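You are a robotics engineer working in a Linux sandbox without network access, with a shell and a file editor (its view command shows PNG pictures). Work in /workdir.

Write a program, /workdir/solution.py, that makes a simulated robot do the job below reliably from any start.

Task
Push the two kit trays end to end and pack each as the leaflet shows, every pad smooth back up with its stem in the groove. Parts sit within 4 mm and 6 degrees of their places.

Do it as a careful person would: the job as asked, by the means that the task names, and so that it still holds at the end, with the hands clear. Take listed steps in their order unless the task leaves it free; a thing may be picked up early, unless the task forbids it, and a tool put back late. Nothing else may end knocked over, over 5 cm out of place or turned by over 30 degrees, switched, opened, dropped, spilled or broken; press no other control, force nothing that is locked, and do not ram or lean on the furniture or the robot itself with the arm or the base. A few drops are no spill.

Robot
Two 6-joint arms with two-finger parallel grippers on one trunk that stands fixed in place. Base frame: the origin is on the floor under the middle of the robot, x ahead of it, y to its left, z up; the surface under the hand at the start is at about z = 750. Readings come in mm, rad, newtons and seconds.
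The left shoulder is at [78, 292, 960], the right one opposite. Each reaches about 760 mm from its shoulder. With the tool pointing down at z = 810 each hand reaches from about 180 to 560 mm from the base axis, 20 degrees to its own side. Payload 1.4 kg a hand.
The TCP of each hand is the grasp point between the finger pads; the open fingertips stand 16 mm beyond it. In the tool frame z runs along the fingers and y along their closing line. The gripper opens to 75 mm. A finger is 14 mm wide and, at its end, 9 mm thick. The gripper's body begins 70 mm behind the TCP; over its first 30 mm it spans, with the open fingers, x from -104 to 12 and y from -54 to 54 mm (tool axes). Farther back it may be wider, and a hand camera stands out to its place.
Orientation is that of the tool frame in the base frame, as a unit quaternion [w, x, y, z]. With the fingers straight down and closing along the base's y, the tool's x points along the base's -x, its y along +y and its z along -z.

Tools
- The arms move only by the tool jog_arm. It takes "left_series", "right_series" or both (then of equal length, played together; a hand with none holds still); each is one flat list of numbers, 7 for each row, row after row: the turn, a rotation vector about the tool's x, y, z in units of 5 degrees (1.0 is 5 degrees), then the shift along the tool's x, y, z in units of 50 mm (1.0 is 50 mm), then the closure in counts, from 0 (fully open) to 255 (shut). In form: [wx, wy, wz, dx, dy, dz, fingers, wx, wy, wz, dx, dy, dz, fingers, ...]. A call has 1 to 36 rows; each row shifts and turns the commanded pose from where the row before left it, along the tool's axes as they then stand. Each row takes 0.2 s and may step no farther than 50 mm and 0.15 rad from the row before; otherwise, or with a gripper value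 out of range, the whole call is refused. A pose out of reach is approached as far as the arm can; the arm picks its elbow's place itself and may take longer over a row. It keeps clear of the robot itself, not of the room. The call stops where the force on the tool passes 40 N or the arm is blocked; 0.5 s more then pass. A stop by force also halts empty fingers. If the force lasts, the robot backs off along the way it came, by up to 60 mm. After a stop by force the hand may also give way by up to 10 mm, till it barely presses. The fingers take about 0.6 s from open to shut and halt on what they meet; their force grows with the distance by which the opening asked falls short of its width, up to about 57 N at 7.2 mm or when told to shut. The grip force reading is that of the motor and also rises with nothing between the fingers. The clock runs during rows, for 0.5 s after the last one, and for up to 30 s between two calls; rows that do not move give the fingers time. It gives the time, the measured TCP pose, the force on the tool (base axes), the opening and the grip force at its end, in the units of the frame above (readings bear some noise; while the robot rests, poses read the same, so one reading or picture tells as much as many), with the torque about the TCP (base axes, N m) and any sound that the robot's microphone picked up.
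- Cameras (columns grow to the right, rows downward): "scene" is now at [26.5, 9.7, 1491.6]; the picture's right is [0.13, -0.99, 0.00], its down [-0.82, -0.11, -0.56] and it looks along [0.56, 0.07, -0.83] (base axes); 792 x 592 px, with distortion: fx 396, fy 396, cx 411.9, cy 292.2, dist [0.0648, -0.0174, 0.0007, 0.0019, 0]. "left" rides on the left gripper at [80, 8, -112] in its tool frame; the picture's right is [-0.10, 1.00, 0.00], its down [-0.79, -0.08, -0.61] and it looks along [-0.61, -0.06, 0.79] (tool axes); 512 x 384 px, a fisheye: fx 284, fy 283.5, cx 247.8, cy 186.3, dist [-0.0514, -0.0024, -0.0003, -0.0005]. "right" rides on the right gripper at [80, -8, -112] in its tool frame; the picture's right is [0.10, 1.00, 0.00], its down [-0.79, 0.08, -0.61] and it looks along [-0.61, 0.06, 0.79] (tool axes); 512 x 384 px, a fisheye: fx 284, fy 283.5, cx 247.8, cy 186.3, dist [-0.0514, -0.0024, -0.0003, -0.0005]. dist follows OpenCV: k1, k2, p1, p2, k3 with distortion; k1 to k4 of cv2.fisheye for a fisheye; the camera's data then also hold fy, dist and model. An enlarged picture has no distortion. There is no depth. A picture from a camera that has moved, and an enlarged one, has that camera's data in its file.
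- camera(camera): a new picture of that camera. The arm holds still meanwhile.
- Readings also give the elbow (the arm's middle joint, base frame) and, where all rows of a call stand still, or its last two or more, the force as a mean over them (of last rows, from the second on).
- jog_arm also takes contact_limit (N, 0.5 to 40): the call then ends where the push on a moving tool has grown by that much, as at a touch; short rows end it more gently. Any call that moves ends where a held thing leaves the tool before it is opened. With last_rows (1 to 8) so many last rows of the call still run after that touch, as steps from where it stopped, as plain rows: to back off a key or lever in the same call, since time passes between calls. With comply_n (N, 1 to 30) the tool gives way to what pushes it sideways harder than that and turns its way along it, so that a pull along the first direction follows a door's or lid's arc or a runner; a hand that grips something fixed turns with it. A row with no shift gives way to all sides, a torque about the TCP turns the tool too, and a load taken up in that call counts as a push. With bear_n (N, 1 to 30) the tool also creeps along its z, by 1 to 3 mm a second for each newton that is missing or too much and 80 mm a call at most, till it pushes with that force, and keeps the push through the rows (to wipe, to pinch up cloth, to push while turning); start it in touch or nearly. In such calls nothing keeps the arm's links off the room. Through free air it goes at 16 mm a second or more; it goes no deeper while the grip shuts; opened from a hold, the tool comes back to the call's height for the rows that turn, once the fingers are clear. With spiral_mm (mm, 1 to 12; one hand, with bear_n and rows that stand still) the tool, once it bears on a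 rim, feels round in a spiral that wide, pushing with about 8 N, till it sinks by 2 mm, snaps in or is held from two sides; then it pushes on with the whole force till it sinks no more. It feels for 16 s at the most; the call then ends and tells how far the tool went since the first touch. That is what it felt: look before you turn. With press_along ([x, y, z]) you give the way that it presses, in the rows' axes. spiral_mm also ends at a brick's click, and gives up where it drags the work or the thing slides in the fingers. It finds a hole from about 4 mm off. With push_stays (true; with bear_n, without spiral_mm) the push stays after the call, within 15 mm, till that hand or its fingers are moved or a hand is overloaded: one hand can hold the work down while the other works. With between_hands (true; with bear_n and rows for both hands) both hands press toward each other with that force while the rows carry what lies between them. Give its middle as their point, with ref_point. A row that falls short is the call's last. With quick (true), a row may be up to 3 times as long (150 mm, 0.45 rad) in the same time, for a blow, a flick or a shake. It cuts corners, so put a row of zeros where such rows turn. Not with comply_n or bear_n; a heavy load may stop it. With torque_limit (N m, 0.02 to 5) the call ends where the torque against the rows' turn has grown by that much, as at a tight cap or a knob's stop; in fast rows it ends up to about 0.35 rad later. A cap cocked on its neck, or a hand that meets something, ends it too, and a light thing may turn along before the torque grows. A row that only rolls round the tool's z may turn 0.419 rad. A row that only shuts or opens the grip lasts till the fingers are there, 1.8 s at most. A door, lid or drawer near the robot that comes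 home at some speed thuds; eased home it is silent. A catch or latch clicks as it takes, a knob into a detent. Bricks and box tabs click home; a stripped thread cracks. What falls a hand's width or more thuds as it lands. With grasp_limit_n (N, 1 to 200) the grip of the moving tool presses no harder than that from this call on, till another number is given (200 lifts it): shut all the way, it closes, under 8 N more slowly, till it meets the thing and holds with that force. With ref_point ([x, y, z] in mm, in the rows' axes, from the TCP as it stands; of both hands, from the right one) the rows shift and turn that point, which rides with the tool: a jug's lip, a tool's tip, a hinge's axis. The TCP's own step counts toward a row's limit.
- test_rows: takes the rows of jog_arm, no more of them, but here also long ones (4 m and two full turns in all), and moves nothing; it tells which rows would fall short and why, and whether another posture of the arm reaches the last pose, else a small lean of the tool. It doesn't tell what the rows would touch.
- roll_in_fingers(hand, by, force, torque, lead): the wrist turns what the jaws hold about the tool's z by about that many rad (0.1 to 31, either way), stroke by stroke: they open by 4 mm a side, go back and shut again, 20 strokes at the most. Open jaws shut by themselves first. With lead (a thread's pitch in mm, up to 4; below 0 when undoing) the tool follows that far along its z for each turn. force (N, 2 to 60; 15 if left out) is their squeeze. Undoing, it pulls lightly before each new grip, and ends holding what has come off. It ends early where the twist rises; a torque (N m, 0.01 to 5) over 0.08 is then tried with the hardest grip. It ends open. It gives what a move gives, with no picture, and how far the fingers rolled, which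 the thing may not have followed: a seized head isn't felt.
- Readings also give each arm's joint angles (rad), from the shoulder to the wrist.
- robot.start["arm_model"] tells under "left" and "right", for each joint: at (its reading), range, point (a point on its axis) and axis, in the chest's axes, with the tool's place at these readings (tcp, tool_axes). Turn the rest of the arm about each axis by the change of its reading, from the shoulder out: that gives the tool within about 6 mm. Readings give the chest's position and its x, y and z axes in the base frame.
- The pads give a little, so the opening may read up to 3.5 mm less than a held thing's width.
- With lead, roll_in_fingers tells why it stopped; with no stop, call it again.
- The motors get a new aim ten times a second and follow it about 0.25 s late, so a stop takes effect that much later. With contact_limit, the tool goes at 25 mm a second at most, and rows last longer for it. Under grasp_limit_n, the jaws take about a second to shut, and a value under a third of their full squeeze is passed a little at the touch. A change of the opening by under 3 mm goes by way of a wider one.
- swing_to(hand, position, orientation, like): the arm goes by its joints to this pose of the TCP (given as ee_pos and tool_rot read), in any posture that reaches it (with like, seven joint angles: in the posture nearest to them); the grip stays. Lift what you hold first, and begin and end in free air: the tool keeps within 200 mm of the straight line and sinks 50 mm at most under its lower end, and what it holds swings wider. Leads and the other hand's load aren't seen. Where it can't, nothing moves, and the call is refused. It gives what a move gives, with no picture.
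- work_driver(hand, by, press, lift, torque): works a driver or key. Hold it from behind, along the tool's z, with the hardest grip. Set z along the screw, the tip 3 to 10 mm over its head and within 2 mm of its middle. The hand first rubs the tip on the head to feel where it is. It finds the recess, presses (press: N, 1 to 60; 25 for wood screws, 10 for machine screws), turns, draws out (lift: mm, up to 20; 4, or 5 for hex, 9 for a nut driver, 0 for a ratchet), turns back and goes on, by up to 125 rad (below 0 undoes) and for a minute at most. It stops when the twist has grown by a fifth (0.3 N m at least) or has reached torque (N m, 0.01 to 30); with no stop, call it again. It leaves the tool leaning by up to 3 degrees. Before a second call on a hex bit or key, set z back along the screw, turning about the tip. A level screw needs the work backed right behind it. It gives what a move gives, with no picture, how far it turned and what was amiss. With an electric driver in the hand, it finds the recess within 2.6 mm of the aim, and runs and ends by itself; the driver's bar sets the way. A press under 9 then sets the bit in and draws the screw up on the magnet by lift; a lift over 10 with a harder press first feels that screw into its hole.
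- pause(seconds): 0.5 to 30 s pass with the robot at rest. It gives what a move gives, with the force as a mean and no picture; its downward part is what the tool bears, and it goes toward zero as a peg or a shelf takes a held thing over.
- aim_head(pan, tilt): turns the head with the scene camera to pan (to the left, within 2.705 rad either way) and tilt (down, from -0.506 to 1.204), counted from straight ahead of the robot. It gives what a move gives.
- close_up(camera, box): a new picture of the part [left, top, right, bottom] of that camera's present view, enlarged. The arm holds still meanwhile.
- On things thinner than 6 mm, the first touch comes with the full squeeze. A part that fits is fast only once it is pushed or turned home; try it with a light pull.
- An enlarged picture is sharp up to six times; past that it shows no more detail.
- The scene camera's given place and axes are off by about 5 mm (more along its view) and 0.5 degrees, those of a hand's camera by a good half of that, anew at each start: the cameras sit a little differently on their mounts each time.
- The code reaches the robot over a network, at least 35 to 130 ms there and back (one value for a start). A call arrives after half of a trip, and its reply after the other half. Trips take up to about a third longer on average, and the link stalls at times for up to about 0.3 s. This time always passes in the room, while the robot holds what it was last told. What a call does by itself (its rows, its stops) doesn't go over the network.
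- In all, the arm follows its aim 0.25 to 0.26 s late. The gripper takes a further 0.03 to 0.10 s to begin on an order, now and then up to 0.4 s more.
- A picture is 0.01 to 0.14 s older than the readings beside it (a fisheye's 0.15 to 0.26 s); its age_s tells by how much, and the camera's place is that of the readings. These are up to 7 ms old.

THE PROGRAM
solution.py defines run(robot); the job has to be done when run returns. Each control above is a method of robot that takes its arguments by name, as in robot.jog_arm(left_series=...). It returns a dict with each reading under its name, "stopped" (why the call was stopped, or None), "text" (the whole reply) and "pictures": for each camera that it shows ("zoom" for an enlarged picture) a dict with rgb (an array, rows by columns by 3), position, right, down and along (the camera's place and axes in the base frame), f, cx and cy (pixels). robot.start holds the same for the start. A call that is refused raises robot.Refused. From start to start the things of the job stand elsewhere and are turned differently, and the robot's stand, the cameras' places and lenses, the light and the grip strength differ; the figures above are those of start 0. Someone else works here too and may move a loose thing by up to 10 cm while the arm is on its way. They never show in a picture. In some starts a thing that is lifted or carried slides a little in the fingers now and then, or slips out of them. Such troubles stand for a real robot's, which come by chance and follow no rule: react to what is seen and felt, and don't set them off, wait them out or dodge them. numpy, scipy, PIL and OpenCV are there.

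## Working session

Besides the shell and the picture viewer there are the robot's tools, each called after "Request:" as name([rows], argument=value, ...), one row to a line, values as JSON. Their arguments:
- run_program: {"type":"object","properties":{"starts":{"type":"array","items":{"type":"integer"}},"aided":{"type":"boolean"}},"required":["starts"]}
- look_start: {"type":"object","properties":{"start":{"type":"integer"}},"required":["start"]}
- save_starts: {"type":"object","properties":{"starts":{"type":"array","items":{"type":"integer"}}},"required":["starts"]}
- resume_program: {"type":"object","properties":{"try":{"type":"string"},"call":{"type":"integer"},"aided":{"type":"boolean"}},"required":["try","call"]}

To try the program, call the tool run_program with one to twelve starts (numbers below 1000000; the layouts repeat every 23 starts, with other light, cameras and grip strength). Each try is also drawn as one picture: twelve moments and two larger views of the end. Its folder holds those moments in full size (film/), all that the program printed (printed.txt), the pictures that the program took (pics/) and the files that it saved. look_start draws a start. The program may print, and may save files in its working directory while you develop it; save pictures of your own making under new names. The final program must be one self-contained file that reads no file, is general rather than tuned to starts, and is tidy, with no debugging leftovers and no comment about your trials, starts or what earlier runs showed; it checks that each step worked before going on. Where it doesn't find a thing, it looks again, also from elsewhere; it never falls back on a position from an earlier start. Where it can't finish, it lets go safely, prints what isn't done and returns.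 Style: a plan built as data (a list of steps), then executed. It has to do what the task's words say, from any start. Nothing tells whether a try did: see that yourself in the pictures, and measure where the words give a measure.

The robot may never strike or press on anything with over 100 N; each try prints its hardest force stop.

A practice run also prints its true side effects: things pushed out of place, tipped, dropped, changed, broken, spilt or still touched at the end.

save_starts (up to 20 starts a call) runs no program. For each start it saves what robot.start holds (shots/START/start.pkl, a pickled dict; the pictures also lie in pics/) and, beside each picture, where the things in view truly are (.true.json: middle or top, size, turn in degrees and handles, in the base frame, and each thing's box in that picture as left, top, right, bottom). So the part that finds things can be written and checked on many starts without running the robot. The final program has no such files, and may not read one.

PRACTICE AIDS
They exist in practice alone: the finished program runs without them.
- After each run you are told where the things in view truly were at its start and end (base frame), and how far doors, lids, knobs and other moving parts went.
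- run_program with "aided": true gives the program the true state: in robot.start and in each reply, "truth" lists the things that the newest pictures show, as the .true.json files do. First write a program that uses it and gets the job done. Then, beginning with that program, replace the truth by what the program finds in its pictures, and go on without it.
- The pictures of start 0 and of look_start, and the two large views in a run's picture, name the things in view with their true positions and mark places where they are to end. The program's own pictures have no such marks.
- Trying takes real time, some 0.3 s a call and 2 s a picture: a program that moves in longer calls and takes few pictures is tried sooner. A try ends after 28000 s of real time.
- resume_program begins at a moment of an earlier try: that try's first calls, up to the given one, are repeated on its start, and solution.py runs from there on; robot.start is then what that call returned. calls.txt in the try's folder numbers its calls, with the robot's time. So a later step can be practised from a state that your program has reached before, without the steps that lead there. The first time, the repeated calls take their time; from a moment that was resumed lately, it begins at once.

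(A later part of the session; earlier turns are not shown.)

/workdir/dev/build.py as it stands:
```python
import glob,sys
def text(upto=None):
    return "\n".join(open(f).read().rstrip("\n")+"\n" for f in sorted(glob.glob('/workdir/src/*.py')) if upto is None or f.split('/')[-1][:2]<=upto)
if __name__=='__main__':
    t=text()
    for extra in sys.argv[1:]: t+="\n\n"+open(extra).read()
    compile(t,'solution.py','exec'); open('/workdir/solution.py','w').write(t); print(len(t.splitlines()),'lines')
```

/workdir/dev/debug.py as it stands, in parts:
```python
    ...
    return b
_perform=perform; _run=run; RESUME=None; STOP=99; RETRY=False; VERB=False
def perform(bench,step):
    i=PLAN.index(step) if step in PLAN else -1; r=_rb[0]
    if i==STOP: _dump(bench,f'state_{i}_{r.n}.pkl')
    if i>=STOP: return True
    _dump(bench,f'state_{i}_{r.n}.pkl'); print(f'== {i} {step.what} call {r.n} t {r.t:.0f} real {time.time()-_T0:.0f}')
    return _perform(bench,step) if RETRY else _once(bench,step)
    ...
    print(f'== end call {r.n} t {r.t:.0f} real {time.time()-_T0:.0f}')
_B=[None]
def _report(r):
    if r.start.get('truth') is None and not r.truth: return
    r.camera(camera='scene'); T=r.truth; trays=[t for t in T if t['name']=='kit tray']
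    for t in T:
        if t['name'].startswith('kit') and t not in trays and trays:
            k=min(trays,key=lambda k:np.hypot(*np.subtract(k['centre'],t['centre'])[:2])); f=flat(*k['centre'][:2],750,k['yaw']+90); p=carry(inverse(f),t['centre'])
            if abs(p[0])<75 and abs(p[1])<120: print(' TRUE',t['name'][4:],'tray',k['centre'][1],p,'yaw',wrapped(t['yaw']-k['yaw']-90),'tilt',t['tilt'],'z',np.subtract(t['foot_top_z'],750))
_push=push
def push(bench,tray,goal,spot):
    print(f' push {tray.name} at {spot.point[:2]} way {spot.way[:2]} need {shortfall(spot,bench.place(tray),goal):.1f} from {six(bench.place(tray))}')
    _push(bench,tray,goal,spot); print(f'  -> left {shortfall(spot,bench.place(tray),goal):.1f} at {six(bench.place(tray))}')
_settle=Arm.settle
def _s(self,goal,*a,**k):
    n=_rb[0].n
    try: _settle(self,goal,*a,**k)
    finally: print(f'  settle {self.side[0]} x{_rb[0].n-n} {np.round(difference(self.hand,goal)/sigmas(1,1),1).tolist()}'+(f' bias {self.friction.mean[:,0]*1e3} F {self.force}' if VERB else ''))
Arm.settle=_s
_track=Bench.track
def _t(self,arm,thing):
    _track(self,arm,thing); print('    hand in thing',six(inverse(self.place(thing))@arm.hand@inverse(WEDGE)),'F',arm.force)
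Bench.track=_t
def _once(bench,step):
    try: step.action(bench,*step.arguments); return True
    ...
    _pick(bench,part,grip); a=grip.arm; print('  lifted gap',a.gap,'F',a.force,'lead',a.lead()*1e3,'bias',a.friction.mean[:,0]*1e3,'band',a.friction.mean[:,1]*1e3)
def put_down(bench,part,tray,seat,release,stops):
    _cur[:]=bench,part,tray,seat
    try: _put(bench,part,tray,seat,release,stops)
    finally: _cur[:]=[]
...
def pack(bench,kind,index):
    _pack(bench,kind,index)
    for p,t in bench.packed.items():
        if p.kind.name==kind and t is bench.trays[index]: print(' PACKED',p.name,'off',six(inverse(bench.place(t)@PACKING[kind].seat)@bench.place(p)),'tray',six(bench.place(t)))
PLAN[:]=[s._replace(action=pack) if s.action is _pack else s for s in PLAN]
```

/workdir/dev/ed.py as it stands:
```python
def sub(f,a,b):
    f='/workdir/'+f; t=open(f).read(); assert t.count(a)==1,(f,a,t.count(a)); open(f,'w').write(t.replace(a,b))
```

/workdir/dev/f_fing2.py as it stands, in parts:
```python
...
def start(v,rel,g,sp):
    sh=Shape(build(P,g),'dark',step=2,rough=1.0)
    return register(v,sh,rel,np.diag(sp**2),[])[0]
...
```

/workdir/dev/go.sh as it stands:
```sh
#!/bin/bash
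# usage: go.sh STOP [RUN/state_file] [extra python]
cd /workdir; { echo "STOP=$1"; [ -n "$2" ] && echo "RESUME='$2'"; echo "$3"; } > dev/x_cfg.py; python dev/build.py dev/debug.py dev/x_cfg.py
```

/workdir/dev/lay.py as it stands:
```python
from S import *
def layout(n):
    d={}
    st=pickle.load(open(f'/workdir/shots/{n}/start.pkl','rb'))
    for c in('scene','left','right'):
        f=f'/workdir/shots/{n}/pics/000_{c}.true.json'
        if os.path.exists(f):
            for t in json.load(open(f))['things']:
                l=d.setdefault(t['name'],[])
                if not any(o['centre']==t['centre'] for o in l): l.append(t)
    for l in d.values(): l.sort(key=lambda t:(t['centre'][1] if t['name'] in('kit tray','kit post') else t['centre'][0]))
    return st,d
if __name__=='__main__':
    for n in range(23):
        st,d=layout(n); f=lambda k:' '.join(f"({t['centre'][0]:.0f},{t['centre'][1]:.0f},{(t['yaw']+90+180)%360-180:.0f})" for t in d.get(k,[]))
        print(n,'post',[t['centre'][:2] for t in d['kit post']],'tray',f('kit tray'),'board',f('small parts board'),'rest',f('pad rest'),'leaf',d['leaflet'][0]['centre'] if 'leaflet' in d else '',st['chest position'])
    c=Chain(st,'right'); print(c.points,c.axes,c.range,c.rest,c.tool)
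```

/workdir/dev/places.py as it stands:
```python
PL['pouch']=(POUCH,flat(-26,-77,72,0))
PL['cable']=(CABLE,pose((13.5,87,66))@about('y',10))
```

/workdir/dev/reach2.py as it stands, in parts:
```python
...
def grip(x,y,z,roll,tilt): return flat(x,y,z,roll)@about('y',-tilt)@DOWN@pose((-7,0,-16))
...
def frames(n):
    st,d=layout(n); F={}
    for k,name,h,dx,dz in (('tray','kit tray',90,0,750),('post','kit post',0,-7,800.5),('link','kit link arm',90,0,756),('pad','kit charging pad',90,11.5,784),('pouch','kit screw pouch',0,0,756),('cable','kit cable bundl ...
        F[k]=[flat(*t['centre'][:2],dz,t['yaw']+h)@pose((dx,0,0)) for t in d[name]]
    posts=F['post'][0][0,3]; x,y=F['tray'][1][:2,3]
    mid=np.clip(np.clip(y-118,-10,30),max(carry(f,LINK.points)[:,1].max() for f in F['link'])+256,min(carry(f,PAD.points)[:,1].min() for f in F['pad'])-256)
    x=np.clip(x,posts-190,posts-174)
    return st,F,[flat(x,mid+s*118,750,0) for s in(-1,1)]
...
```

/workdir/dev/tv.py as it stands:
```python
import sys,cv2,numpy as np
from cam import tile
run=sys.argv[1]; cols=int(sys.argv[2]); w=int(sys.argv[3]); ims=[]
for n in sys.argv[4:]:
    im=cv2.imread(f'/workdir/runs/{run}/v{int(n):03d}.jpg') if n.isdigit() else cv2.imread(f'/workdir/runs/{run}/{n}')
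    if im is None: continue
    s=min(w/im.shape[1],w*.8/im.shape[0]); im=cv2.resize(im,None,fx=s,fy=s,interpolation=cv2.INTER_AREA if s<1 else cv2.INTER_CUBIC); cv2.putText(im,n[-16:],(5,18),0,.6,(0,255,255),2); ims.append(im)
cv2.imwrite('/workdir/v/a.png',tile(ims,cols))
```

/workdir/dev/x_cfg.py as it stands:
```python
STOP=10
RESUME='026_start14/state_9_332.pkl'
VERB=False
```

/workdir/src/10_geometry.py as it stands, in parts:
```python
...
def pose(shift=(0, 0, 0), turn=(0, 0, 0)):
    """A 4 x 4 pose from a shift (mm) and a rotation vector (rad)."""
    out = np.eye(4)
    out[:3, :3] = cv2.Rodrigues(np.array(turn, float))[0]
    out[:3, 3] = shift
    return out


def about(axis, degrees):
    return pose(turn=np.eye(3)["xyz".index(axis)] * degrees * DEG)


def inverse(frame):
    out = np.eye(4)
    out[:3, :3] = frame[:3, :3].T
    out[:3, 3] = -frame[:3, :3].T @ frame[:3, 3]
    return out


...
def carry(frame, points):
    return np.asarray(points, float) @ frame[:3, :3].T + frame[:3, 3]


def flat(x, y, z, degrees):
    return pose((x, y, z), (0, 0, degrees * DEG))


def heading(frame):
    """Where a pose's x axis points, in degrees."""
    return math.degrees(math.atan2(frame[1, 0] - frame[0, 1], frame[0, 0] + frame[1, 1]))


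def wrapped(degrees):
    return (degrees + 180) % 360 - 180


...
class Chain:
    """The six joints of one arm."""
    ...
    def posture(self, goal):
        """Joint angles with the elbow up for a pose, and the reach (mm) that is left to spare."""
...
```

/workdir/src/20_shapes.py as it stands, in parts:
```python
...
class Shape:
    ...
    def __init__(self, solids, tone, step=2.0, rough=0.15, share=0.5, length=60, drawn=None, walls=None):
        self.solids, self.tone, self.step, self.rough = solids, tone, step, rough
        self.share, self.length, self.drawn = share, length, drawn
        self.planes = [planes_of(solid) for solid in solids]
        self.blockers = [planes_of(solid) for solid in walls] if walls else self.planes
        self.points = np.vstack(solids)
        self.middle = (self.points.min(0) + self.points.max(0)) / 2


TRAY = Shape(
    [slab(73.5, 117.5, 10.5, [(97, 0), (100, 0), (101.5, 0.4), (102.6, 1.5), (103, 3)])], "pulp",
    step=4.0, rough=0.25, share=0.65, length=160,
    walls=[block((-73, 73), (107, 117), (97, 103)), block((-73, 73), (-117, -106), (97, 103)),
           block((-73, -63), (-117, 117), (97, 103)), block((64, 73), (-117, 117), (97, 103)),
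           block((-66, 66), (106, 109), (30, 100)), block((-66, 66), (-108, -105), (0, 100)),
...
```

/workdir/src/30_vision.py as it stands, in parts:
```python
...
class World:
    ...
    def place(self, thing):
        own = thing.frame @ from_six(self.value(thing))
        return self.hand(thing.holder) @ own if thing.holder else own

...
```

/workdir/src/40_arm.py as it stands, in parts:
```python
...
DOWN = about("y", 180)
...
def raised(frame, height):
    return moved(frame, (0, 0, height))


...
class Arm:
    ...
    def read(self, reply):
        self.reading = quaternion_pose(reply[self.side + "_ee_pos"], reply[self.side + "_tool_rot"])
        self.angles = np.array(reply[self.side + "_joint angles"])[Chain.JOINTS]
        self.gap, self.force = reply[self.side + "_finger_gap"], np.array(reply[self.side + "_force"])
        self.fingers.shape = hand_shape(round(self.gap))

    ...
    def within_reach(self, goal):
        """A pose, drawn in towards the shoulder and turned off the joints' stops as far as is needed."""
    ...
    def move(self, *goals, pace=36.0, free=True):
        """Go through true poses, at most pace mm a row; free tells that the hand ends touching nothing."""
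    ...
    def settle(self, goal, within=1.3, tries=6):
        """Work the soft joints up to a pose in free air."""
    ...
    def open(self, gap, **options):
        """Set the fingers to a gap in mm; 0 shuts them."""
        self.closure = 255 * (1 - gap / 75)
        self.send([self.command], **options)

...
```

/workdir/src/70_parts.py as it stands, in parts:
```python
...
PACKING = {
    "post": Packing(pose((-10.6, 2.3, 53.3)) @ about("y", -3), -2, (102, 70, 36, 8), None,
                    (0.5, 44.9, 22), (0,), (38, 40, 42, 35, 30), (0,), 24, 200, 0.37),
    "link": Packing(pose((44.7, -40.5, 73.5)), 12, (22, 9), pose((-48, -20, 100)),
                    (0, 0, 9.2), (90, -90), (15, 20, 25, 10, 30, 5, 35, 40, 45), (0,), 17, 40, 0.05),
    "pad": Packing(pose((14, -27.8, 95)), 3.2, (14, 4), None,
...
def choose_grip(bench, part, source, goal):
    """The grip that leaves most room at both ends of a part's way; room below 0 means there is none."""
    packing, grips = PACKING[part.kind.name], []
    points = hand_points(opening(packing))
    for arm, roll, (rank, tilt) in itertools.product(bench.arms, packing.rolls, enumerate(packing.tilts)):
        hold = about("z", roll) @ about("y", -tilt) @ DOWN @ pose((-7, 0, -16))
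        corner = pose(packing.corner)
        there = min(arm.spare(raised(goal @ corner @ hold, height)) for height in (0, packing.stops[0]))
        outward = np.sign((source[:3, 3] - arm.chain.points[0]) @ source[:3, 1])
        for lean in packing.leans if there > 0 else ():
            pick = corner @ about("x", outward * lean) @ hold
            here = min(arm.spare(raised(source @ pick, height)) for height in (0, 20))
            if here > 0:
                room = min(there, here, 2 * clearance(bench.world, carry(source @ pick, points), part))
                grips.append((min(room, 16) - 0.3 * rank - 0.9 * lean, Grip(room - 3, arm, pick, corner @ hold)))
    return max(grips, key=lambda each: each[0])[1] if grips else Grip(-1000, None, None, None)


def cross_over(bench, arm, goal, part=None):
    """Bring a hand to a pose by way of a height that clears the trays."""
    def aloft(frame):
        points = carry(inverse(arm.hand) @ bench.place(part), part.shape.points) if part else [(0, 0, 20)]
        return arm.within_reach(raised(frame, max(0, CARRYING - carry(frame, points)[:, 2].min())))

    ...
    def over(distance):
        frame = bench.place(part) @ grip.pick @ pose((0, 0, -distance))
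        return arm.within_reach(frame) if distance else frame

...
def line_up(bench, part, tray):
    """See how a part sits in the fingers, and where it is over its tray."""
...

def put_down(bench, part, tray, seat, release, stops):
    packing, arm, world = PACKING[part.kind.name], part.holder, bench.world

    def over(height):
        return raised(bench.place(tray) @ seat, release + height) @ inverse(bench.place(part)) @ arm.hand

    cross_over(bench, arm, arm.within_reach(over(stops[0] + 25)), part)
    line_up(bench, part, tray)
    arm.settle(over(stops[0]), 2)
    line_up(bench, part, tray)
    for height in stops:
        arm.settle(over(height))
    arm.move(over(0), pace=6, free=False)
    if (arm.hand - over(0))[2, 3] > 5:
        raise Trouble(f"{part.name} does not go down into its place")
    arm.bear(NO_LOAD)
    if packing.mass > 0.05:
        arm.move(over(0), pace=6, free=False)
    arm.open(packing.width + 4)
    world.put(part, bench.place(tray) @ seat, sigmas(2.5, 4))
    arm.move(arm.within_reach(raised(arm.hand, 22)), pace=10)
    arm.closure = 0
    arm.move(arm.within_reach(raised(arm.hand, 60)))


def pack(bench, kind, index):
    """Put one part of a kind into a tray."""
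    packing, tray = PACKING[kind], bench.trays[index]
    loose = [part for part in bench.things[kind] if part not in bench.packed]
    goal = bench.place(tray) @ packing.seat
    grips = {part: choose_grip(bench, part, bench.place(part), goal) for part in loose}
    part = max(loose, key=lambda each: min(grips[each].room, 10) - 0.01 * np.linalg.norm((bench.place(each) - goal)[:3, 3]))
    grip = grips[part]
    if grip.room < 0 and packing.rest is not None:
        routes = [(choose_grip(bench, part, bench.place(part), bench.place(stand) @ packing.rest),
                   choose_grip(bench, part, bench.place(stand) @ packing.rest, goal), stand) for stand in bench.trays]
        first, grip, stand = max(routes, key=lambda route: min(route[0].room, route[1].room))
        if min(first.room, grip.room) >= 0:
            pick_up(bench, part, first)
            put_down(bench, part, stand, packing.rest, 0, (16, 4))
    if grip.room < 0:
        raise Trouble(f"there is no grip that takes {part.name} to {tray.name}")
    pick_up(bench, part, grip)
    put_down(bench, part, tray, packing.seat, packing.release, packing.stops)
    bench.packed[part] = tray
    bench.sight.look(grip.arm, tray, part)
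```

```bash
cd /workdir/dev; cat reach2.py | head -40; cat > reach4.py <<'E'
from reach2 import *
seat=PACKING['pouch'].seat; corner=pose((24,0,24))
for n in range(23):
    st,F,tr=frames(n); C=Chain(st,'right'); L=Chain(st,'left'); o=f'{n:2d} '
    f=F['pouch'][-1]; o+=f'({f[0,3]:.0f},{f[1,3]:.0f},{heading(f):.0f}) lean:'
    H=lambda t:about('y',-t)@DOWN@pose((-7,0,-16))
    for t in(-10,0,10,20):
        g=[l for l in range(0,30) if min(C.posture(raised(f@corner@about('x',l)@H(t),h))[1] for h in(0,15))>6]
        o+=f' {g[0] if g else -1:2d}'
    for T in tr:
        o+=f' | tray ({T[0,3]:.0f},{T[1,3]:.0f})'
        for t in(-10,0,10,20): o+=f' {min(C.posture(raised(T@seat@corner@H(t),h))[1] for h in (5,40)):4.0f}'
    print(o)
E
python reach4.py
```

```text
from lay import *
def grip(x,y,z,roll,tilt): return flat(x,y,z,roll)@about('y',-tilt)@DOWN@pose((-7,0,-16))
G={'post':lambda t,r=0:grip(-2,44.9,21.5,0,t),'link':lambda t,r=90:grip(0,0,9,r,t),'pad':lambda t,r=0:grip(-61,0,2,r,t),'pouch':lambda t,r=0:grip(-10,0,25,r,t),'cable':lambda t,r=0:grip(0,1.7,3,r,t)}
GOAL={'post':pose((-10.6,2.3,53.3))@about('y',-3),'link':pose((44.7,-40,85)),'pad':pose((14,-27.8,98)),'pouch':pose((-27.3,-76.7,84.5))@about('y',-11)@pose((0,0,-15)),'cable':pose((13,87,76))@about('y',10)}
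def frames(n):
    st,d=layout(n); F={}
    for k,name,h,dx,dz in (('tray','kit tray',90,0,750),('post','kit post',0,-7,800.5),('link','kit link arm',90,0,756),('pad','kit charging pad',90,11.5,784),('pouch','kit screw pouch',0,0,756),('cable','kit cable bundle',0,0,756)):
        F[k]=[flat(*t['centre'][:2],dz,t['yaw']+h)@pose((dx,0,0)) for t in d[name]]
    posts=F['post'][0][0,3]; x,y=F['tray'][1][:2,3]
    mid=np.clip(np.clip(y-118,-10,30),max(carry(f,LINK.points)[:,1].max() for f in F['link'])+256,min(carry(f,PAD.points)[:,1].min() for f in F['pad'])-256)
    x=np.clip(x,posts-190,posts-174)
    return st,F,[flat(x,mid+s*118,750,0) for s in(-1,1)]
if __name__=='__main__':
  T=range(-10,61,5)
  for n in range(23):
    st,F,tr=frames(n); C={s:Chain(st,s) for s in('left','right')}
    def ok(arm,k,f,r=None,up=40):
        g=[t for t in T if min(C[arm].posture(raised(f@(G[k](t) if r is None else G[k](t,r)),h))[1] for h in(0,up))>12]
        return f'{g[0]}:{g[-1]}' if g else '--'
    o=f'{n:2d} x{tr[0][0,3]:.0f} m{tr[0][1,3]+118:.0f} '
    o+='post R '+ok('right','post',F['post'][0],up=25)+' '+ok('right','post',tr[0]@GOAL['post'])+' L '+ok('left','post',F['post'][1],up=25)+' '+ok('left','post',tr[1]@GOAL['post'])
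    o+=' |link '+' '.join(ok('right','link',f,up=110) for f in F['link'])+' > '+' '.join(ok('right','link',t@GOAL['link']) for t in tr)+' ;-90 '+' '.join(ok('right','link',f,-90) for f in F['link'])+' > '+' '.join(ok('right','link',t@GOAL['link'],-90) for t in tr)
    o+=' |pad '+' '.join(ok('left','pad',f,up=90) for f in F['pad'])+' > '+' '.join(ok('left','pad',t@GOAL['pad'],up=25) for t in tr)
    o+=' |pch '+' '.join(ok('right','pouch',f,up=90) for f in F['pouch'])+' > '+' '.join(ok('right','pouch',t@GOAL['pouch']) for t in tr)
    o+=' |cab '+' '.join(ok('right','cable',f,up=110) for f in F['cable'])+' > '+' '.join(ok('right','cable',t@GOAL['cable']) for t in tr)
    print(o)
 0 (625,-329,-85) lean: 18 14 11 10 | tray (421,-88)   68  108  147  187 | tray (421,148)  -43  -14   16   46
 1 (576,-427,-92) lean: 12  8  4  2 | tray (387,-106)   85  128  170  162 | tray (387,130)  -29   20   49   77
 2 (574,-542,-89) lean: -1 23 16 10 | tray (387,-159)   89  132  175  147 | tray (387,77)   25   54   85  116
 3 (641,-410,-81) lean: -1 25 20 15 | tray (423,-128)   73  117  157  182 | tray (423,108)  -27   11   42   74
 4 (626,-387,-91) lean: 19 16 13 11 | tray (437,-89)   58   95  134  175 | tray (437,147)  -53  -24    7   38
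 5 (541,-485,-95) lean: 10  5  1  0 | tray (337,-128)  101  137  156  121 | tray (337,108)   40   65   92  118
 6 (575,-439,-88) lean: 15 10  6  2 | tray (385,-128)   88  130  173  153 | tray (385,108)    5   36   65   95
 7 (526,-498,-94) lean:  9  4  0  0 | tray (337,-128)  101  137  156  121 | tray (337,108)   40   65   92  118
 8 (578,-501,-100) lean: 17 13 10  7 | tray (371,-128)   92  133  174  143 | tray (371,108)   17   45   73  102
 9 (574,-335,-86) lean:  6  3  0  0 | tray (387,-88)   82  125  168  169 | tray (387,148)  -27    7   35   63
10 (619,-342,-88) lean: 16 12 10  9 | tray (437,-88)   58   95  134  175 | tray (437,148)  -54  -24    6   37
11 (580,-540,-99) lean: 25 19 14 11 | tray (387,-168)   90  133  176  145 | tray (387,68)   30   60   91  123
12 (527,-433,-86) lean:  4  0  0  0 | tray (337,-106)   99  135  163  129 | tray (337,130)   25   50   75  100
13 (624,-472,-85) lean: -1 26 20 15 | tray (437,-128)   66  105  145  188 | tray (437,108)  -30    1   33   66
14 (596,-401,-92) lean: 13 10  7  5 | tray (387,-88)   83  125  168  169 | tray (387,148)  -27    7   35   63
15 (534,-387,-83) lean:  2  0  0  0 | tray (337,-88)   97  133  169  136 | tray (337,148)   12   36   61   86
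16 (643,-355,-90) lean: 21 18 15 14 | tray (437,-88)   58   95  134  175 | tray (437,148)  -54  -25    6   37
17 (643,-355,-90) lean: 21 18 15 14 | tray (437,-88)   58   95  134  175 | tray (437,148)  -54  -24    6   37
18 (631,-313,-93) lean: 14 12 11 11 | tray (437,-88)   58   95  134  175 | tray (437,148)  -54  -24    6   37
19 (634,-386,-91) lean: 21 17 15 13 | tray (437,-88)   58   95  134  175 | tray (437,148)  -54  -24    6   37
20 (581,-435,-93) lean: 13  9  6  4 | tray (387,-106)   85  128  170  162 | tray (387,130)  -29   20   48   77
21 (631,-387,-100) lean: 15 14 13 13 | tray (421,-88)   68  108  147  187 | tray (421,148)  -43  -14   16   46
22 (624,-469,-89) lean: -1 24 19 15 | tray (437,-128)   66  105  145  188 | tray (437,108)  -30    1   33   66
```

```bash
cd /workdir; python - <<'E'
import sys; sys.path.insert(0,'dev')
from ed import sub
t=open('src/70_parts.py').read()
a=t.index('# seat:'); b=t.index('Grip = ')
t=t[:a]+'''# seat: a part's place in its tray; stops: the (x, z) offsets from there through which it is brought,
# the last being as near as the fingers get; rest: where on a tray it can lie for a new grip.
# corner: where the fingertips' lowest edge goes, in the part's frame; rolls, tilts and leans: the
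# hand's attitudes to choose from; width: of what is gripped; force: the squeeze; mass: in kg.

Packing = collections.namedtuple("Packing", "seat stops rest corner rolls tilts leans width force mass")
PACKING = {
    "post": Packing(pose((-10.6, 1.5, 53.3)) @ about("y", -3), ((0, 100), (0, 68), (0, 34), (0, 7), (0, -2)), None,
                    (0.5, 44.9, 22), (0,), (38, 40, 42, 35, 30), (0,), 24, 200, 0.37),
    "link": Packing(pose((44.7, -41, 74)), ((0, 34), (0, 20), (0, 11)), pose((-48, -20, 100)),
                    (0, 0, 9.2), (90, -90), (15, 20, 25, 10, 30, 5, 35, 40, 45), (0,), 17, 40, 0.05),
    "pad": Packing(pose((14, -27.8, 95)), ((0, 17), (0, 7), (0, 3)), None,
                   (-62.5, 0, 2.5), (0,), (30, 35, 40, 45, 50), (0,), 8.4, 200, 0.08),
    "pouch": Packing(pose((-27.3, -77, 84.5)) @ about("y", -11) @ pose((0, 0, -15)),
                     ((3, 45), (3, 28), (3, 9), (-2, 7)), None,
                     (22, 0, 23), (0,), (20, 25, 15), (0, 3, 6, 9, 12, 15, 18), 6, 15, 0.01),
    "cable": Packing(pose((13, 87, 73)) @ about("y", 10.5), ((0, 40), (0, 20), (0, 8), (0, 3)), pose((14, -27.8, 103)),
                     (-3, 1.7, 3), (0,), (20, 25, 15, 30, 10, 35, 5), (0, 4, 8), 10, 25, 0.02)}
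'''+t[b:]
open('src/70_parts.py','w').write(t)
sub('src/70_parts.py','for height in (0, packing.stops[0]))','for _, height in packing.stops)')
sub('src/70_parts.py','''def put_down(bench, part, tray, seat, release, stops):''','''def put_down(bench, part, tray, seat, stops):''')
sub('src/70_parts.py','''    def over(height):
        return raised(bench.place(tray) @ seat, release + height) @ inverse(bench.place(part)) @ arm.hand

    cross_over(bench, arm, arm.within_reach(over(stops[0] + 25)), part)
    line_up(bench, part, tray)
    arm.settle(over(stops[0]), 2)
    line_up(bench, part, tray)
    for height in stops:
        arm.settle(over(height))
    arm.move(over(0), pace=6, free=False)
    if (arm.hand - over(0))[2, 3] > 5:''','''    def over(x, z):
        return bench.place(tray) @ pose((x, 0, z)) @ seat @ inverse(bench.place(part)) @ arm.hand

    cross_over(bench, arm, arm.within_reach(raised(over(*stops[0]), 25)), part)
    line_up(bench, part, tray)
    arm.settle(over(*stops[0]), 2)
    line_up(bench, part, tray)
    for stop in stops[:-1]:
        arm.settle(over(*stop))
    arm.move(over(*stops[-1]), pace=6, free=False)
    if (arm.hand - over(*stops[-1]))[2, 3] > 5:''')
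sub('src/70_parts.py','''        arm.move(over(0), pace=6, free=False)
    arm.open''','''        arm.move(over(*stops[-1]), pace=6, free=False)
    arm.open''')
sub('src/70_parts.py','packing.rest, 0, (16, 4))','packing.rest, ((0, 16), (0, 4), (0, 0)))')
sub('src/70_parts.py','packing.seat, packing.release, packing.stops)','packing.seat, packing.stops)')
sub('src/20_shapes.py','''        self.points = np.vstack(solids)
        self.middle = (self.points.min(0) + self.points.max(0)) / 2''','''        self.points, self.bulk = np.vstack(solids), np.vstack(walls or solids)
        self.middle = (self.points.min(0) + self.points.max(0)) / 2''')
sub('src/70_parts.py','bench.place(part), part.shape.points) if part','bench.place(part), part.shape.bulk) if part')
sub('dev/debug.py','def put_down(bench,part,tray,seat,release,stops):','def put_down(bench,part,tray,seat,stops):')
sub('dev/debug.py','_put(bench,part,tray,seat,release,stops)','_put(bench,part,tray,seat,stops)')
sub('dev/debug.py','''    r.camera(camera='scene'); T=r.truth;''','''    r.camera(camera='scene'); T=r.truth
    if ZOOM:
        for t in T:
            if t['name']=='kit tray': l,u,q,d=t['box']; cv2.imwrite(f"end_{'L' if t['centre'][1]>0 else 'R'}.jpg",r.close_up(camera='scene',box=[l-4,u-6,q+4,d])['pictures']['zoom']['rgb'][:,:,::-1])
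   ''')
sub('dev/debug.py','VERB=False','VERB=False; ZOOM=True')
E
dev/go.sh 11 026_start14/state_9_332.pkl VERB=False
```

```text
1497 lines
```

Request:
resume_program(try="026_start14", call=332, aided=true)

```text
start 14: the program crashed; ended at 547 s after 27 calls; force stops 0; side effects: kit pouch1 is still touched; picture: runs/028_start14/film.png
truly, at the start (base frame, mm): kit post middle [568.0, 99.0, 804.0], turned 0.0 degrees; kit link arm middle [341.0, -391.0, 764.0], turned -90.0 degrees; kit charging pad middle [367.0, 382.0, 788.0], turned -79.0 degrees; kit screw pouch middle [546.0, -399.0, 771.0], turned -92.0 degrees; kit cable bundle middle [439.0, -395.0, 764.0], turned -94.0 degrees; kit tray middle [397.0, -136.0, 801.0], turned -80.0 degrees; kit post middle [568.0, -146.0, 804.0], turned 0.0 degrees; kit link arm middle [389.0, -393.0, 764.0], turned -93.0 degrees; kit charging pad middle [511.0, 402.0, 788.0], turned -84.0 degrees; kit screw pouch middle [596.0, -401.0, 771.0], turned -92.0 degrees; kit cable bundle middle [495.0, -397.0, 764.0], turned -91.0 degrees; kit tray middle [401.0, 154.0, 801.0], turned 90.0 degrees; post rest middle [558.0, -25.0, 775.0], turned -90.0 degrees; pad rest middle [439.0, 392.0, 767.0], turned -82.0 degrees; small parts board middle [461.0, -396.0, 759.0], turned -92.0 degrees; leaflet middle [718.0, -10.0, 1017.0], turned -91.0 degrees
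truly, at the end (base frame, mm): kit post middle [389.0, 151.0, 805.0], turned -1.0 degrees; kit link arm middle [441.0, -123.0, 832.0], turned -89.0 degrees; kit charging pad middle [396.0, 125.0, 849.0], turned -89.0 degrees; kit screw pouch middle [189.0, -542.0, 954.0], turned -49.0 degrees; kit cable bundle middle [439.0, -395.0, 764.0], turned -94.0 degrees; kit tray middle [394.0, -84.0, 801.0], turned -89.0 degrees; kit post middle [393.0, -79.0, 805.0], turned 0.0 degrees; kit link arm middle [437.0, 112.0, 832.0], turned -90.0 degrees; kit charging pad middle [399.0, -113.0, 853.0], turned -91.0 degrees; kit screw pouch middle [596.0, -401.0, 771.0], turned -92.0 degrees; kit cable bundle middle [495.0, -397.0, 764.0], turned -91.0 degrees; kit tray middle [391.0, 151.0, 801.0], turned -89.0 degrees; small parts board middle [461.0, -396.0, 759.0], turned -92.0 degrees; pad rest middle [439.0, 392.0, 767.0], turned -82.0 degrees
== 9 pack a pouch into the left tray call 332 t 0 real 0
 pick pouch 2 right room 37 at [544.0, -404.2, 756.0, 0.5, -0.4, -93.8] grip [23.1, 0.0, 40.4, 0.0, -20.0, 0.0]
  v1 r pouch 2: True 0.70 L82 d=[-0.3, 0.3, -0.1, 0.1, -0.1, -0.3]
  v2 r pouch 2: True 0.64/0.71 L77 d=[0.3, -0.9, 0.2, 0.1, -0.0, -0.1]
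  settle r x1 [-0.3, 0.6, -1.3, -0.1, -0.2, -0.1]
  settle r x4 [-0.4, -0.5, -0.0, -0.1, 0.1, -0.0]
  open 0: gap 5.1 force 18.6 hand moved [2.5, -0.7, 0.7, -0.1, -0.9, 0.1]
  lifted gap 5.1 F [-3.   1.1 -1.7] lead [ -2.1 -20.4   6.1  -4.6   4.9   1.9] bias [  0.3  -4.   11.6 -10.   -0.1  -0.4] band [ 3.9 15.   7.6  5.   6.6  5.8]
  v3 r pouch 2: True 0.53/0.59 L64 d=[-0.2, -0.2, -0.9, -0.1, -0.6, 0.1]
  v3 r tray 1: True 0.94 L456 d=[-2.3, 0.4, -0.3, -0.1, 0.4, 0.3]
  v4 s pouch 2: None 0.00 L0 d=[0.0, 0.0, 0.0, 0.0, 0.0, 0.0]
  v4 s tray 1: True 0.77/0.96 L540 d=[0.0, 0.0, -0.0, -0.0, -0.0, 0.0]
  settle r x1 [0.3, 0.1, -1.0, -0.2, -0.0, 0.4]
  v5 r pouch 2: True 0.69 L64 d=[0.1, -0.0, -0.4, -0.0, -0.5, -0.0]
  v5 r tray 1: True 0.92 L536 d=[-0.4, 0.6, 0.4, 0.1, 0.0, 0.1]
  v6 s pouch 2: None 0.00 L0 d=[0.0, 0.0, 0.0, 0.0, 0.0, 0.0]
  v6 s tray 1: True 0.80 L524 d=[-0.0, 0.0, -0.0, -0.0, -0.0, 0.0]
  settle r x0 [-0.2, -0.0, -0.4, -0.4, -0.5, 0.3]
  settle r x1 [0.2, -0.5, -0.5, -0.2, 0.2, -0.2]
  settle r x6 [0.9, 2.7, 12.3, 1.2, -1.2, 0.1]
TROUBLE the right hand did not get to its place
not done pack a pouch into the left tray
Traceback (most recent call last):
  File "solution.py", line 1443, in run
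    _report(r)
    ~~~~~~~^^^
  File "solution.py", line 1451, in _report
    if t['name']=='kit tray': l,u,q,d=t['box']; cv2.imwrite(f"end_{'L' if t['centre'][1]>0 else 'R'}.jpg",r.close_up(camera='scene',box=[l-4,u-6,q+4,d])['pictures']['zoom']['rgb'][:,:,::-1])
                                      ~^^^^^^^
KeyError: 'box'
```

```bash
cd /workdir; python - <<'E'
import sys; sys.path.insert(0,'dev')
from ed import sub
sub('src/70_parts.py','((3, 45), (3, 28), (3, 9), (-2, 7))','((-1, 45), (-1, 30), (-1, 13), (-2, 7))')
t=open('dev/debug.py').read()
a=t.index('_B=[None]'); b=t.index('_push=push')
t=t[:a]+'''_B=[None]
_MID={'post':(7.5,0,1),'link':(0,0,8),'pad':(-11,0,4),'pouch':(0,0,15),'cable':(3.5,1.7,8.5)}
def _tframe(k): return flat(*k['centre'][:2],750,k['yaw']+90)
def _cmp(bench,part,tray):
    T=_rb[0].truth; c=carry(bench.place(part),_MID[part.kind.name]); tp=bench.place(tray)
    near=lambda name,p:min([t for t in T if name in t['name']],key=lambda t:np.linalg.norm(np.subtract(t['centre'],p)),default=None)
    t,k=near(part.kind.name+(' ' if part.kind.name in('link','cable') else ''),c),near('kit tray',tp[:3,3]+(0,0,50))
    if t and k: print('    belief',carry(inverse(tp),c),'minus truth',carry(inverse(tp),c)-carry(inverse(_tframe(k)),t['centre']),'yaw',t['yaw']-k['yaw']-90,'tilt',t['tilt'],'z',np.subtract(t['foot_top_z'],750))
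def _report(r):
    if r.start.get('truth') is None and not r.truth: return
    r.camera(camera='scene'); T=r.truth; trays=[t for t in T if t['name']=='kit tray']; b=_B[0]
    for t in T:
        if t['name'].startswith('kit') and t not in trays and trays:
            k=min(trays,key=lambda k:np.hypot(*np.subtract(k['centre'],t['centre'])[:2])); p=carry(inverse(_tframe(k)),t['centre'])
            if abs(p[0])<75 and abs(p[1])<120: print(' TRUE',t['name'][4:],'tray',k['centre'][1],p,'yaw',wrapped(t['yaw']-k['yaw']-90),'tilt',t['tilt'],'z',np.subtract(t['foot_top_z'],750))
    if ZOOM and b:
        for n,t in zip('RL',b.trays):
            if t.frame is not None: cv2.imwrite(f'end_{n}.jpg',_pic(b.sight,None,carry(b.place(t),TRAY.points)).rgb[:,:,::-1])
_lu=line_up
def line_up(bench,part,tray):
    try: _lu(bench,part,tray)
    finally: _cmp(bench,part,tray)
'''+t[b:]
t=t.replace("    if i==STOP:","    _B[0]=bench\n    if i==STOP:")
t=t.replace("bench.place(t)))\nPLAN","bench.place(t))); _cmp(bench,p,t)\nPLAN")
open('dev/debug.py','w').write(t)
E
dev/go.sh 11 026_start14/state_9_332.pkl VERB=False
```

```text
1508 lines
```

Request:
resume_program(try="026_start14", call=332, aided=true)

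```text
start 14: the program ran to its end; ended at 597 s after 62 calls; force stops 0; side effects: none; picture: runs/029_start14/film.png
truly, at the start (base frame, mm): kit post middle [568.0, 99.0, 804.0], turned 0.0 degrees; kit link arm middle [341.0, -391.0, 764.0], turned -90.0 degrees; kit charging pad middle [367.0, 382.0, 788.0], turned -79.0 degrees; kit screw pouch middle [546.0, -399.0, 771.0], turned -92.0 degrees; kit cable bundle middle [439.0, -395.0, 764.0], turned -94.0 degrees; kit tray middle [397.0, -136.0, 801.0], turned -80.0 degrees; kit post middle [568.0, -146.0, 804.0], turned 0.0 degrees; kit link arm middle [389.0, -393.0, 764.0], turned -93.0 degrees; kit charging pad middle [511.0, 402.0, 788.0], turned -84.0 degrees; kit screw pouch middle [596.0, -401.0, 771.0], turned -92.0 degrees; kit cable bundle middle [495.0, -397.0, 764.0], turned -91.0 degrees; kit tray middle [401.0, 154.0, 801.0], turned 90.0 degrees; post rest middle [558.0, -25.0, 775.0], turned -90.0 degrees; pad rest middle [439.0, 392.0, 767.0], turned -82.0 degrees; small parts board middle [461.0, -396.0, 759.0], turned -92.0 degrees; leaflet middle [718.0, -10.0, 1017.0], turned -91.0 degrees
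truly, at the end (base frame, mm): kit post middle [389.0, 151.0, 805.0], turned -1.0 degrees; kit link arm middle [441.0, -122.0, 832.0], turned -89.0 degrees; kit charging pad middle [396.0, 124.0, 849.0], turned -90.0 degrees; kit screw pouch middle [365.0, 75.0, 836.0], turned 1.0 degrees; kit cable bundle middle [438.0, -395.0, 764.0], turned -94.0 degrees; kit tray middle [394.0, -84.0, 801.0], turned -89.0 degrees; kit post middle [393.0, -79.0, 805.0], turned 0.0 degrees; kit link arm middle [436.0, 112.0, 832.0], turned -91.0 degrees; kit charging pad middle [399.0, -113.0, 849.0], turned -90.0 degrees; kit screw pouch middle [369.0, -162.0, 835.0], turned 1.0 degrees; kit cable bundle middle [494.0, -398.0, 764.0], turned -91.0 degrees; kit tray middle [391.0, 151.0, 801.0], turned -89.0 degrees; pad rest middle [439.0, 392.0, 767.0], turned -82.0 degrees; small parts board middle [460.0, -396.0, 759.0], turned -92.0 degrees
 True 0.92 L77 d=[0.1, -1.1, -0.1, 0.0, -0.1, -0.2]
  settle r x6 [1.2, 0.0, 0.6, -0.0, -0.3, 0.2]
  settle r x1 [-0.1, -1.0, -1.0, -0.1, -0.3, -0.3]
  open 0: gap 5.3 force 18.0 hand moved [-0.2, -0.3, -1.5, 0.1, -0.1, 0.2]
  lifted gap 5.3 F [-0.3 -0.4 -2.7] lead [ -2.2  -6.8 -22.6  14.8   2.7  -2.3] bias [ 0.4  2.9  1.3 -1.1  0.6  0.8] band [ 3.2 12.4  6.7  5.8  5.4  4.5]
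  v10 r pouch 1: True 0.58/0.58 L65 d=[0.1, 1.0, 0.0, 0.2, -0.2, -0.5]
  v10 r tray 2: True 0.70/0.84 L480 d=[-3.6, 1.7, 3.6, 0.6, 0.3, 0.4]
  v11 s pouch 1: False 0.40/0.00 L63 d=[-0.1, 0.1, -0.1, 0.0, 0.2, 0.2]
  v11 s tray 2: True 0.56/0.96 L524 d=[0.3, -0.0, 0.0, 0.0, -0.0, 0.0]
    belief [-25.6 -77.3 153.3] minus truth [ 0.8  0.2 -1.7] yaw -1.0 tilt 90 z [134. 176.]
  settle r x1 [-0.8, -1.1, -0.6, -0.3, 0.2, -0.0]
  v12 r pouch 1: True 0.55/0.55 L64 d=[0.1, 0.1, -0.1, 0.0, -0.1, 0.2]
  v12 r tray 2: True 0.62/0.77 L584 d=[-0.2, -0.8, -0.2, -0.2, 0.7, 0.0]
  v13 s pouch 1: True 0.72 L65 d=[-0.6, -0.2, 0.6, -0.0, 0.4, 0.0]
  v13 s tray 2: True 0.66/0.97 L516 d=[0.2, -0.0, 0.0, 0.0, -0.0, 0.0]
    belief [-31.3 -78.  130. ] minus truth [-0.9 -0.6 -1. ] yaw 0.0 tilt 90 z [110. 152.]
  settle r x3 [-0.5, 0.5, 1.1, 0.1, 0.0, 0.2]
  settle r x3 [0.1, 0.5, -0.1, 0.0, -0.0, -0.1]
  settle r x1 [-0.8, -0.7, 0.5, 0.1, 0.2, -0.2]
  release at [0.2, -1.0, 7.9, 0.1, -0.3, 0.1] F [1.3 0.2 2.6] lead [  9.7  20.1   6.9 -11.3   7.9   0.5] bias [  3.7   4.4   4.7 -11.    1.1   0.5]
  open 10: gap 10.6 force 0.1 hand moved [0.0, -0.0, -0.9, -0.2, -0.0, -0.1]
  v14 r tray 2: True 0.85 L492 d=[-2.4, 0.2, 2.9, 0.3, 0.2, 0.3]
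  v14 r pouch 1: True 0.71 L59 d=[0.2, -1.2, 0.1, 1.3, -0.1, -0.8]
 PACKED pouch 1 off [0.2, -1.1, 0.1, 1.3, -0.1, -0.8] tray [396.4, -86.4, 749.7, -0.0, 0.2, -0.5]
    belief [-27.2 -78.5  84.6] minus truth [-0.8 -0.9 -0.4] yaw 0.0 tilt 90 z [ 62. 109.]
 TRUE post tray 151.0 [-2.  0. 55.] yaw -2.0 tilt 90 z [  7. 102.]
 TRUE link arm tray -84.0 [ 46.3 -38.8  82. ] yaw -90.0 tilt 0 z [74. 90.]
 TRUE charging pad tray 151.0 [  4.5 -27.1  99. ] yaw -91.0 tilt 0 z [ 95. 103.]
 TRUE screw pouch tray 151.0 [-27.3 -75.5  86. ] yaw 0.0 tilt 90 z [ 60. 111.]
 TRUE post tray -84.0 [-0.9  5.  55. ] yaw -1.0 tilt 90 z [  7. 102.]
 TRUE link arm tray 151.0 [ 44.3 -39.8  82. ] yaw -92.0 tilt 0 z [73. 90.]
 TRUE charging pad tray -84.0 [  4.5 -29.1  99. ] yaw -91.0 tilt 0 z [ 95. 103.]
 TRUE screw pouch tray -84.0 [-26.4 -77.6  85. ] yaw 0.0 tilt 90 z [ 62. 109.]
== end call 394 t 596 real 118
```

```bash
cd /workdir/dev; python tv.py 029_start14 2 900 end_L.jpg end_R.jpg 7 14; cat leaf3.py; cat leaf5.py; ls ../v | tr '\n' ' '
```

```text
from leaf2 import *
PL={'post':(POST,pose((-10.6,2.3,53.3))@about('y',-3)),
 'link':(LINK,flat(44.7,-39.8,73,0)),
 'pad':(PAD,flat(14.0,-27.8,95,0)),
 'pouch':(POUCH,flat(-26,-77,72,-90)),
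 'cable':(CABLE,pose((13,87.5,66))@about('y',0))}
if os.path.exists('places.py'): exec(open('places.py').read())
def overlay(im,proj,eye,gam=1):
    im=np.ascontiguousarray(im)
    for n,(sh,f) in PL.items():
        for s in ([sh]+([Shape([x],'') for x in sh.solids[2:]] if n in('cable','post') else [Shape([block((-33,33),(-.1,.1),(0,30))],'')] if n=='pouch' else [])):
            p,_=outline(s,inverse(eye)@f,1.5)
            for q in proj(carry(f,p)): cv2.circle(im,tuple((q*16).astype(int)),20,(255,0,0) if s is sh else (0,255,255),-1,cv2.LINE_AA,4)
    return im
top=cv2.imread('../v/above_raw.png')[:,:,::-1].copy()
eye=pose((0,0,1e5))@about('x',180)
save('../v/a.png',overlay(top,lambda P:np.c_[(125-P[:,1])*6,(80-P[:,0])*6],eye))
# paper plane from the top view panel
p=load('../runs/007_start15/pics/072_zoom'); K=lambda p:np.array([[-p['f'],0,511-p['cx']],[0,-p['f'],511-p['cy']],[0,0,1]])
h=fitH(G(72),[(124,124),(382,196),(362,393),(94,304)]); M=np.linalg.inv(K(p))@h
print('aspect',np.linalg.norm(M[:,0])/np.linalg.norm(M[:,1]),'skew',M[:,0]@M[:,1]/np.linalg.norm(M[:,0])/np.linalg.norm(M[:,1]))
def panel(k,C):
    q=load(f'../runs/007_start15/pics/0{k}_zoom'); g=K(q)@M   # paper -> pixels
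    hh=fitH(G(k),C,use=lambda R:(R[:,3]>.5)|((R[:,3]>-.5)&(R[:,4]>0)&(R[:,0]>-50))|((R[:,4]<0)&(R[:,0]>20)))
    R=ringpts(); R=R[(R[:,3]>.5)|((R[:,3]>-.5)&(R[:,4]>0)&(R[:,0]>-50))|((R[:,4]<0)&(R[:,0]>20))]
    paper=H(np.linalg.inv(g),H(hh,R)); A=np.linalg.lstsq(np.c_[R[:,:2],np.ones(len(R))],paper,rcond=None)[0].T
    return g,A
g=K(load('../runs/007_start15/pics/073_zoom'))@M
# refine as a scaled orthographic view with upright z
im=G(73).astype(float).mean(2); R=ringpts(); R=R[(R[:,3]>.1)|(R[:,3]<-.1)|((R[:,4]<0)&(R[:,0]>20))|(R[:,0]>45)]; R[:,2]=np.where(R[:,3]>.3,101.8,np.where(R[:,3]<-.3,97.5,100))
def cam(x):
    az,el,s=x[:3]; right=np.array([np.sin(az),-np.cos(az),0]); fw=np.array([np.cos(az)*np.cos(el),np.sin(az)*np.cos(el),-np.sin(el)]); up=np.cross(right,fw)
    return lambda P:H(g,np.c_[s*(P@up)+x[3],-s*(P@right)+x[4]]),right,fw,up
C=np.array([(418,66),(1380,600),(1090,1196),(118,604)])/4.5+(90,60)
x=least_squares(lambda x:(cam(x)[0](np.array([(73.5,117.5,101),(73.5,-117.5,101),(-73.5,-117.5,101),(-73.5,117.5,101)]))-C).ravel(),[.3,.8,1,0,0],bounds=([-1,.2,.3,-2e3,-2e3],[1,1.5,3,2e3,2e3])).x; print(x)
for reach in(2,1.5,1.5):
    pr=cam(x)[0]; a=pr(R[:,:3]); t=pr(R[:,:3]+np.c_[R[:,4],-R[:,3],0*R[:,3]]*.01)-a; n=t[:,::-1]*(1,-1); n/=np.linalg.norm(n,axis=1)[:,None]
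    o=np.arange(-reach,reach+.01,.1); X=a[:,None]+o[None,:,None]*n[:,None]; v=map_coordinates(im,[X[...,1],X[...,0]],order=3); tg=a+n*o[v.argmin(1)][:,None]
    Z=R[:,:3]
    r=least_squares(lambda x:((cam(x)[0](Z)-tg)*n).sum(1),x,loss='cauchy',f_scale=.3); x=r.x
print(x[:2]/DEG,x[2:],np.median(np.abs(r.fun)))
pr,right,fw,up=cam(x); eye=frame_of([right,-up,fw],-fw*1e5)
S=4.5; im=(255*(cv2.resize(G(73)[60:400,90:420],None,fx=S,fy=S,interpolation=cv2.INTER_CUBIC)/255.)**.65).astype('u1')
PL['tray']=(TRAY,np.eye(4))
im=overlay(im,lambda P:(pr(P)-(90,60)+.5)*S-.5,eye)
c=np.array([(-56,-72,0),(-56,-100,0)])
for q in (pr(c)-(90,60)+.5)*S: cv2.circle(im,tuple(q.astype(int)),4,(0,0,255),-1)
save('../v/b.png',im)
exec(open('leaf3.py').read())
def calib(k,C):
    global g
    g=K(load(f'../runs/007_start15/pics/0{k}_zoom'))@M; im=G(k).astype(float).mean(2)
    full=lambda y:np.r_[15*DEG,52*DEG,y]
    y=least_squares(lambda y:(cam(full(y))[0](np.array([(73.5,117.5,101),(73.5,-117.5,101),(-73.5,-117.5,101),(-73.5,117.5,101)]))-C).ravel(),[1,0,0]).x
    for reach in(2,1.5,1.5):
        pr=cam(full(y))[0]; a=pr(R[:,:3]); t=pr(R[:,:3]+np.c_[R[:,4],-R[:,3],0*R[:,3]]*.01)-a; n=t[:,::-1]*(1,-1); n/=np.linalg.norm(n,axis=1)[:,None]
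        o=np.arange(-reach,reach+.01,.1); X=a[:,None]+o[None,:,None]*n[:,None]; v=map_coordinates(im,[X[...,1],X[...,0]],order=3); tg=a+n*o[v.argmin(1)][:,None]
        r=least_squares(lambda y:((cam(full(y))[0](R[:,:3])-tg)*n).sum(1),y,loss='cauchy',f_scale=.3); y=r.x
    print(k,y,np.median(np.abs(r.fun))); return cam(full(y))[0]
pr=calib(75,np.array([(318,118),(1510,590),(1268,1165),(72,645)])/4.5+(60,50))
loc=lambda px:(np.array(px)-(1320,0)+.5)/11-.5+(285,140)
for n,q in(('far top',(1735,150)),('near top',(1500,845)),('near bottom',(1512,1005))):
    r=least_squares(lambda z:pr(np.array([[z[0],-77,z[1]]]))[0]-loc(q),[0,150]); print(n,r.x)
    for X in (7,-59,-62): r=least_squares(lambda z:pr(np.array([[X,-77,z[0]]]))[0]-loc(q),[150]); print('   ',X,r.x,r.fun)
q=(np.array([(1135,712),(1121,975)])+.5)/4.5-.5+(60,50)
for p in q: r=least_squares(lambda z:pr(np.array([[-26,-77,z[0]]]))[0]-p,[150]); print('arrow',r.x,r.fun)
im=G(79); save('../v/a.png',cv2.resize((255*(im[30:360,90:410]/255.)**.65).astype('u1'),None,fx=4.5,fy=4.5,interpolation=cv2.INTER_CUBIC))
save('../v/b.png',np.hstack([cv2.resize((255*(G(74)[95:250,150:260]/255.)**.65).astype('u1'),None,fx=8,fy=8,interpolation=cv2.INTER_CUBIC),cv2.resize(cv2.imread('../v/above_raw.png')[60:680,60:400,::-1],None,fx=2,fy=2,interpolation=cv2.INTER_CUBIC)]))
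a.png above.png above_raw.png b.png c.png 
```

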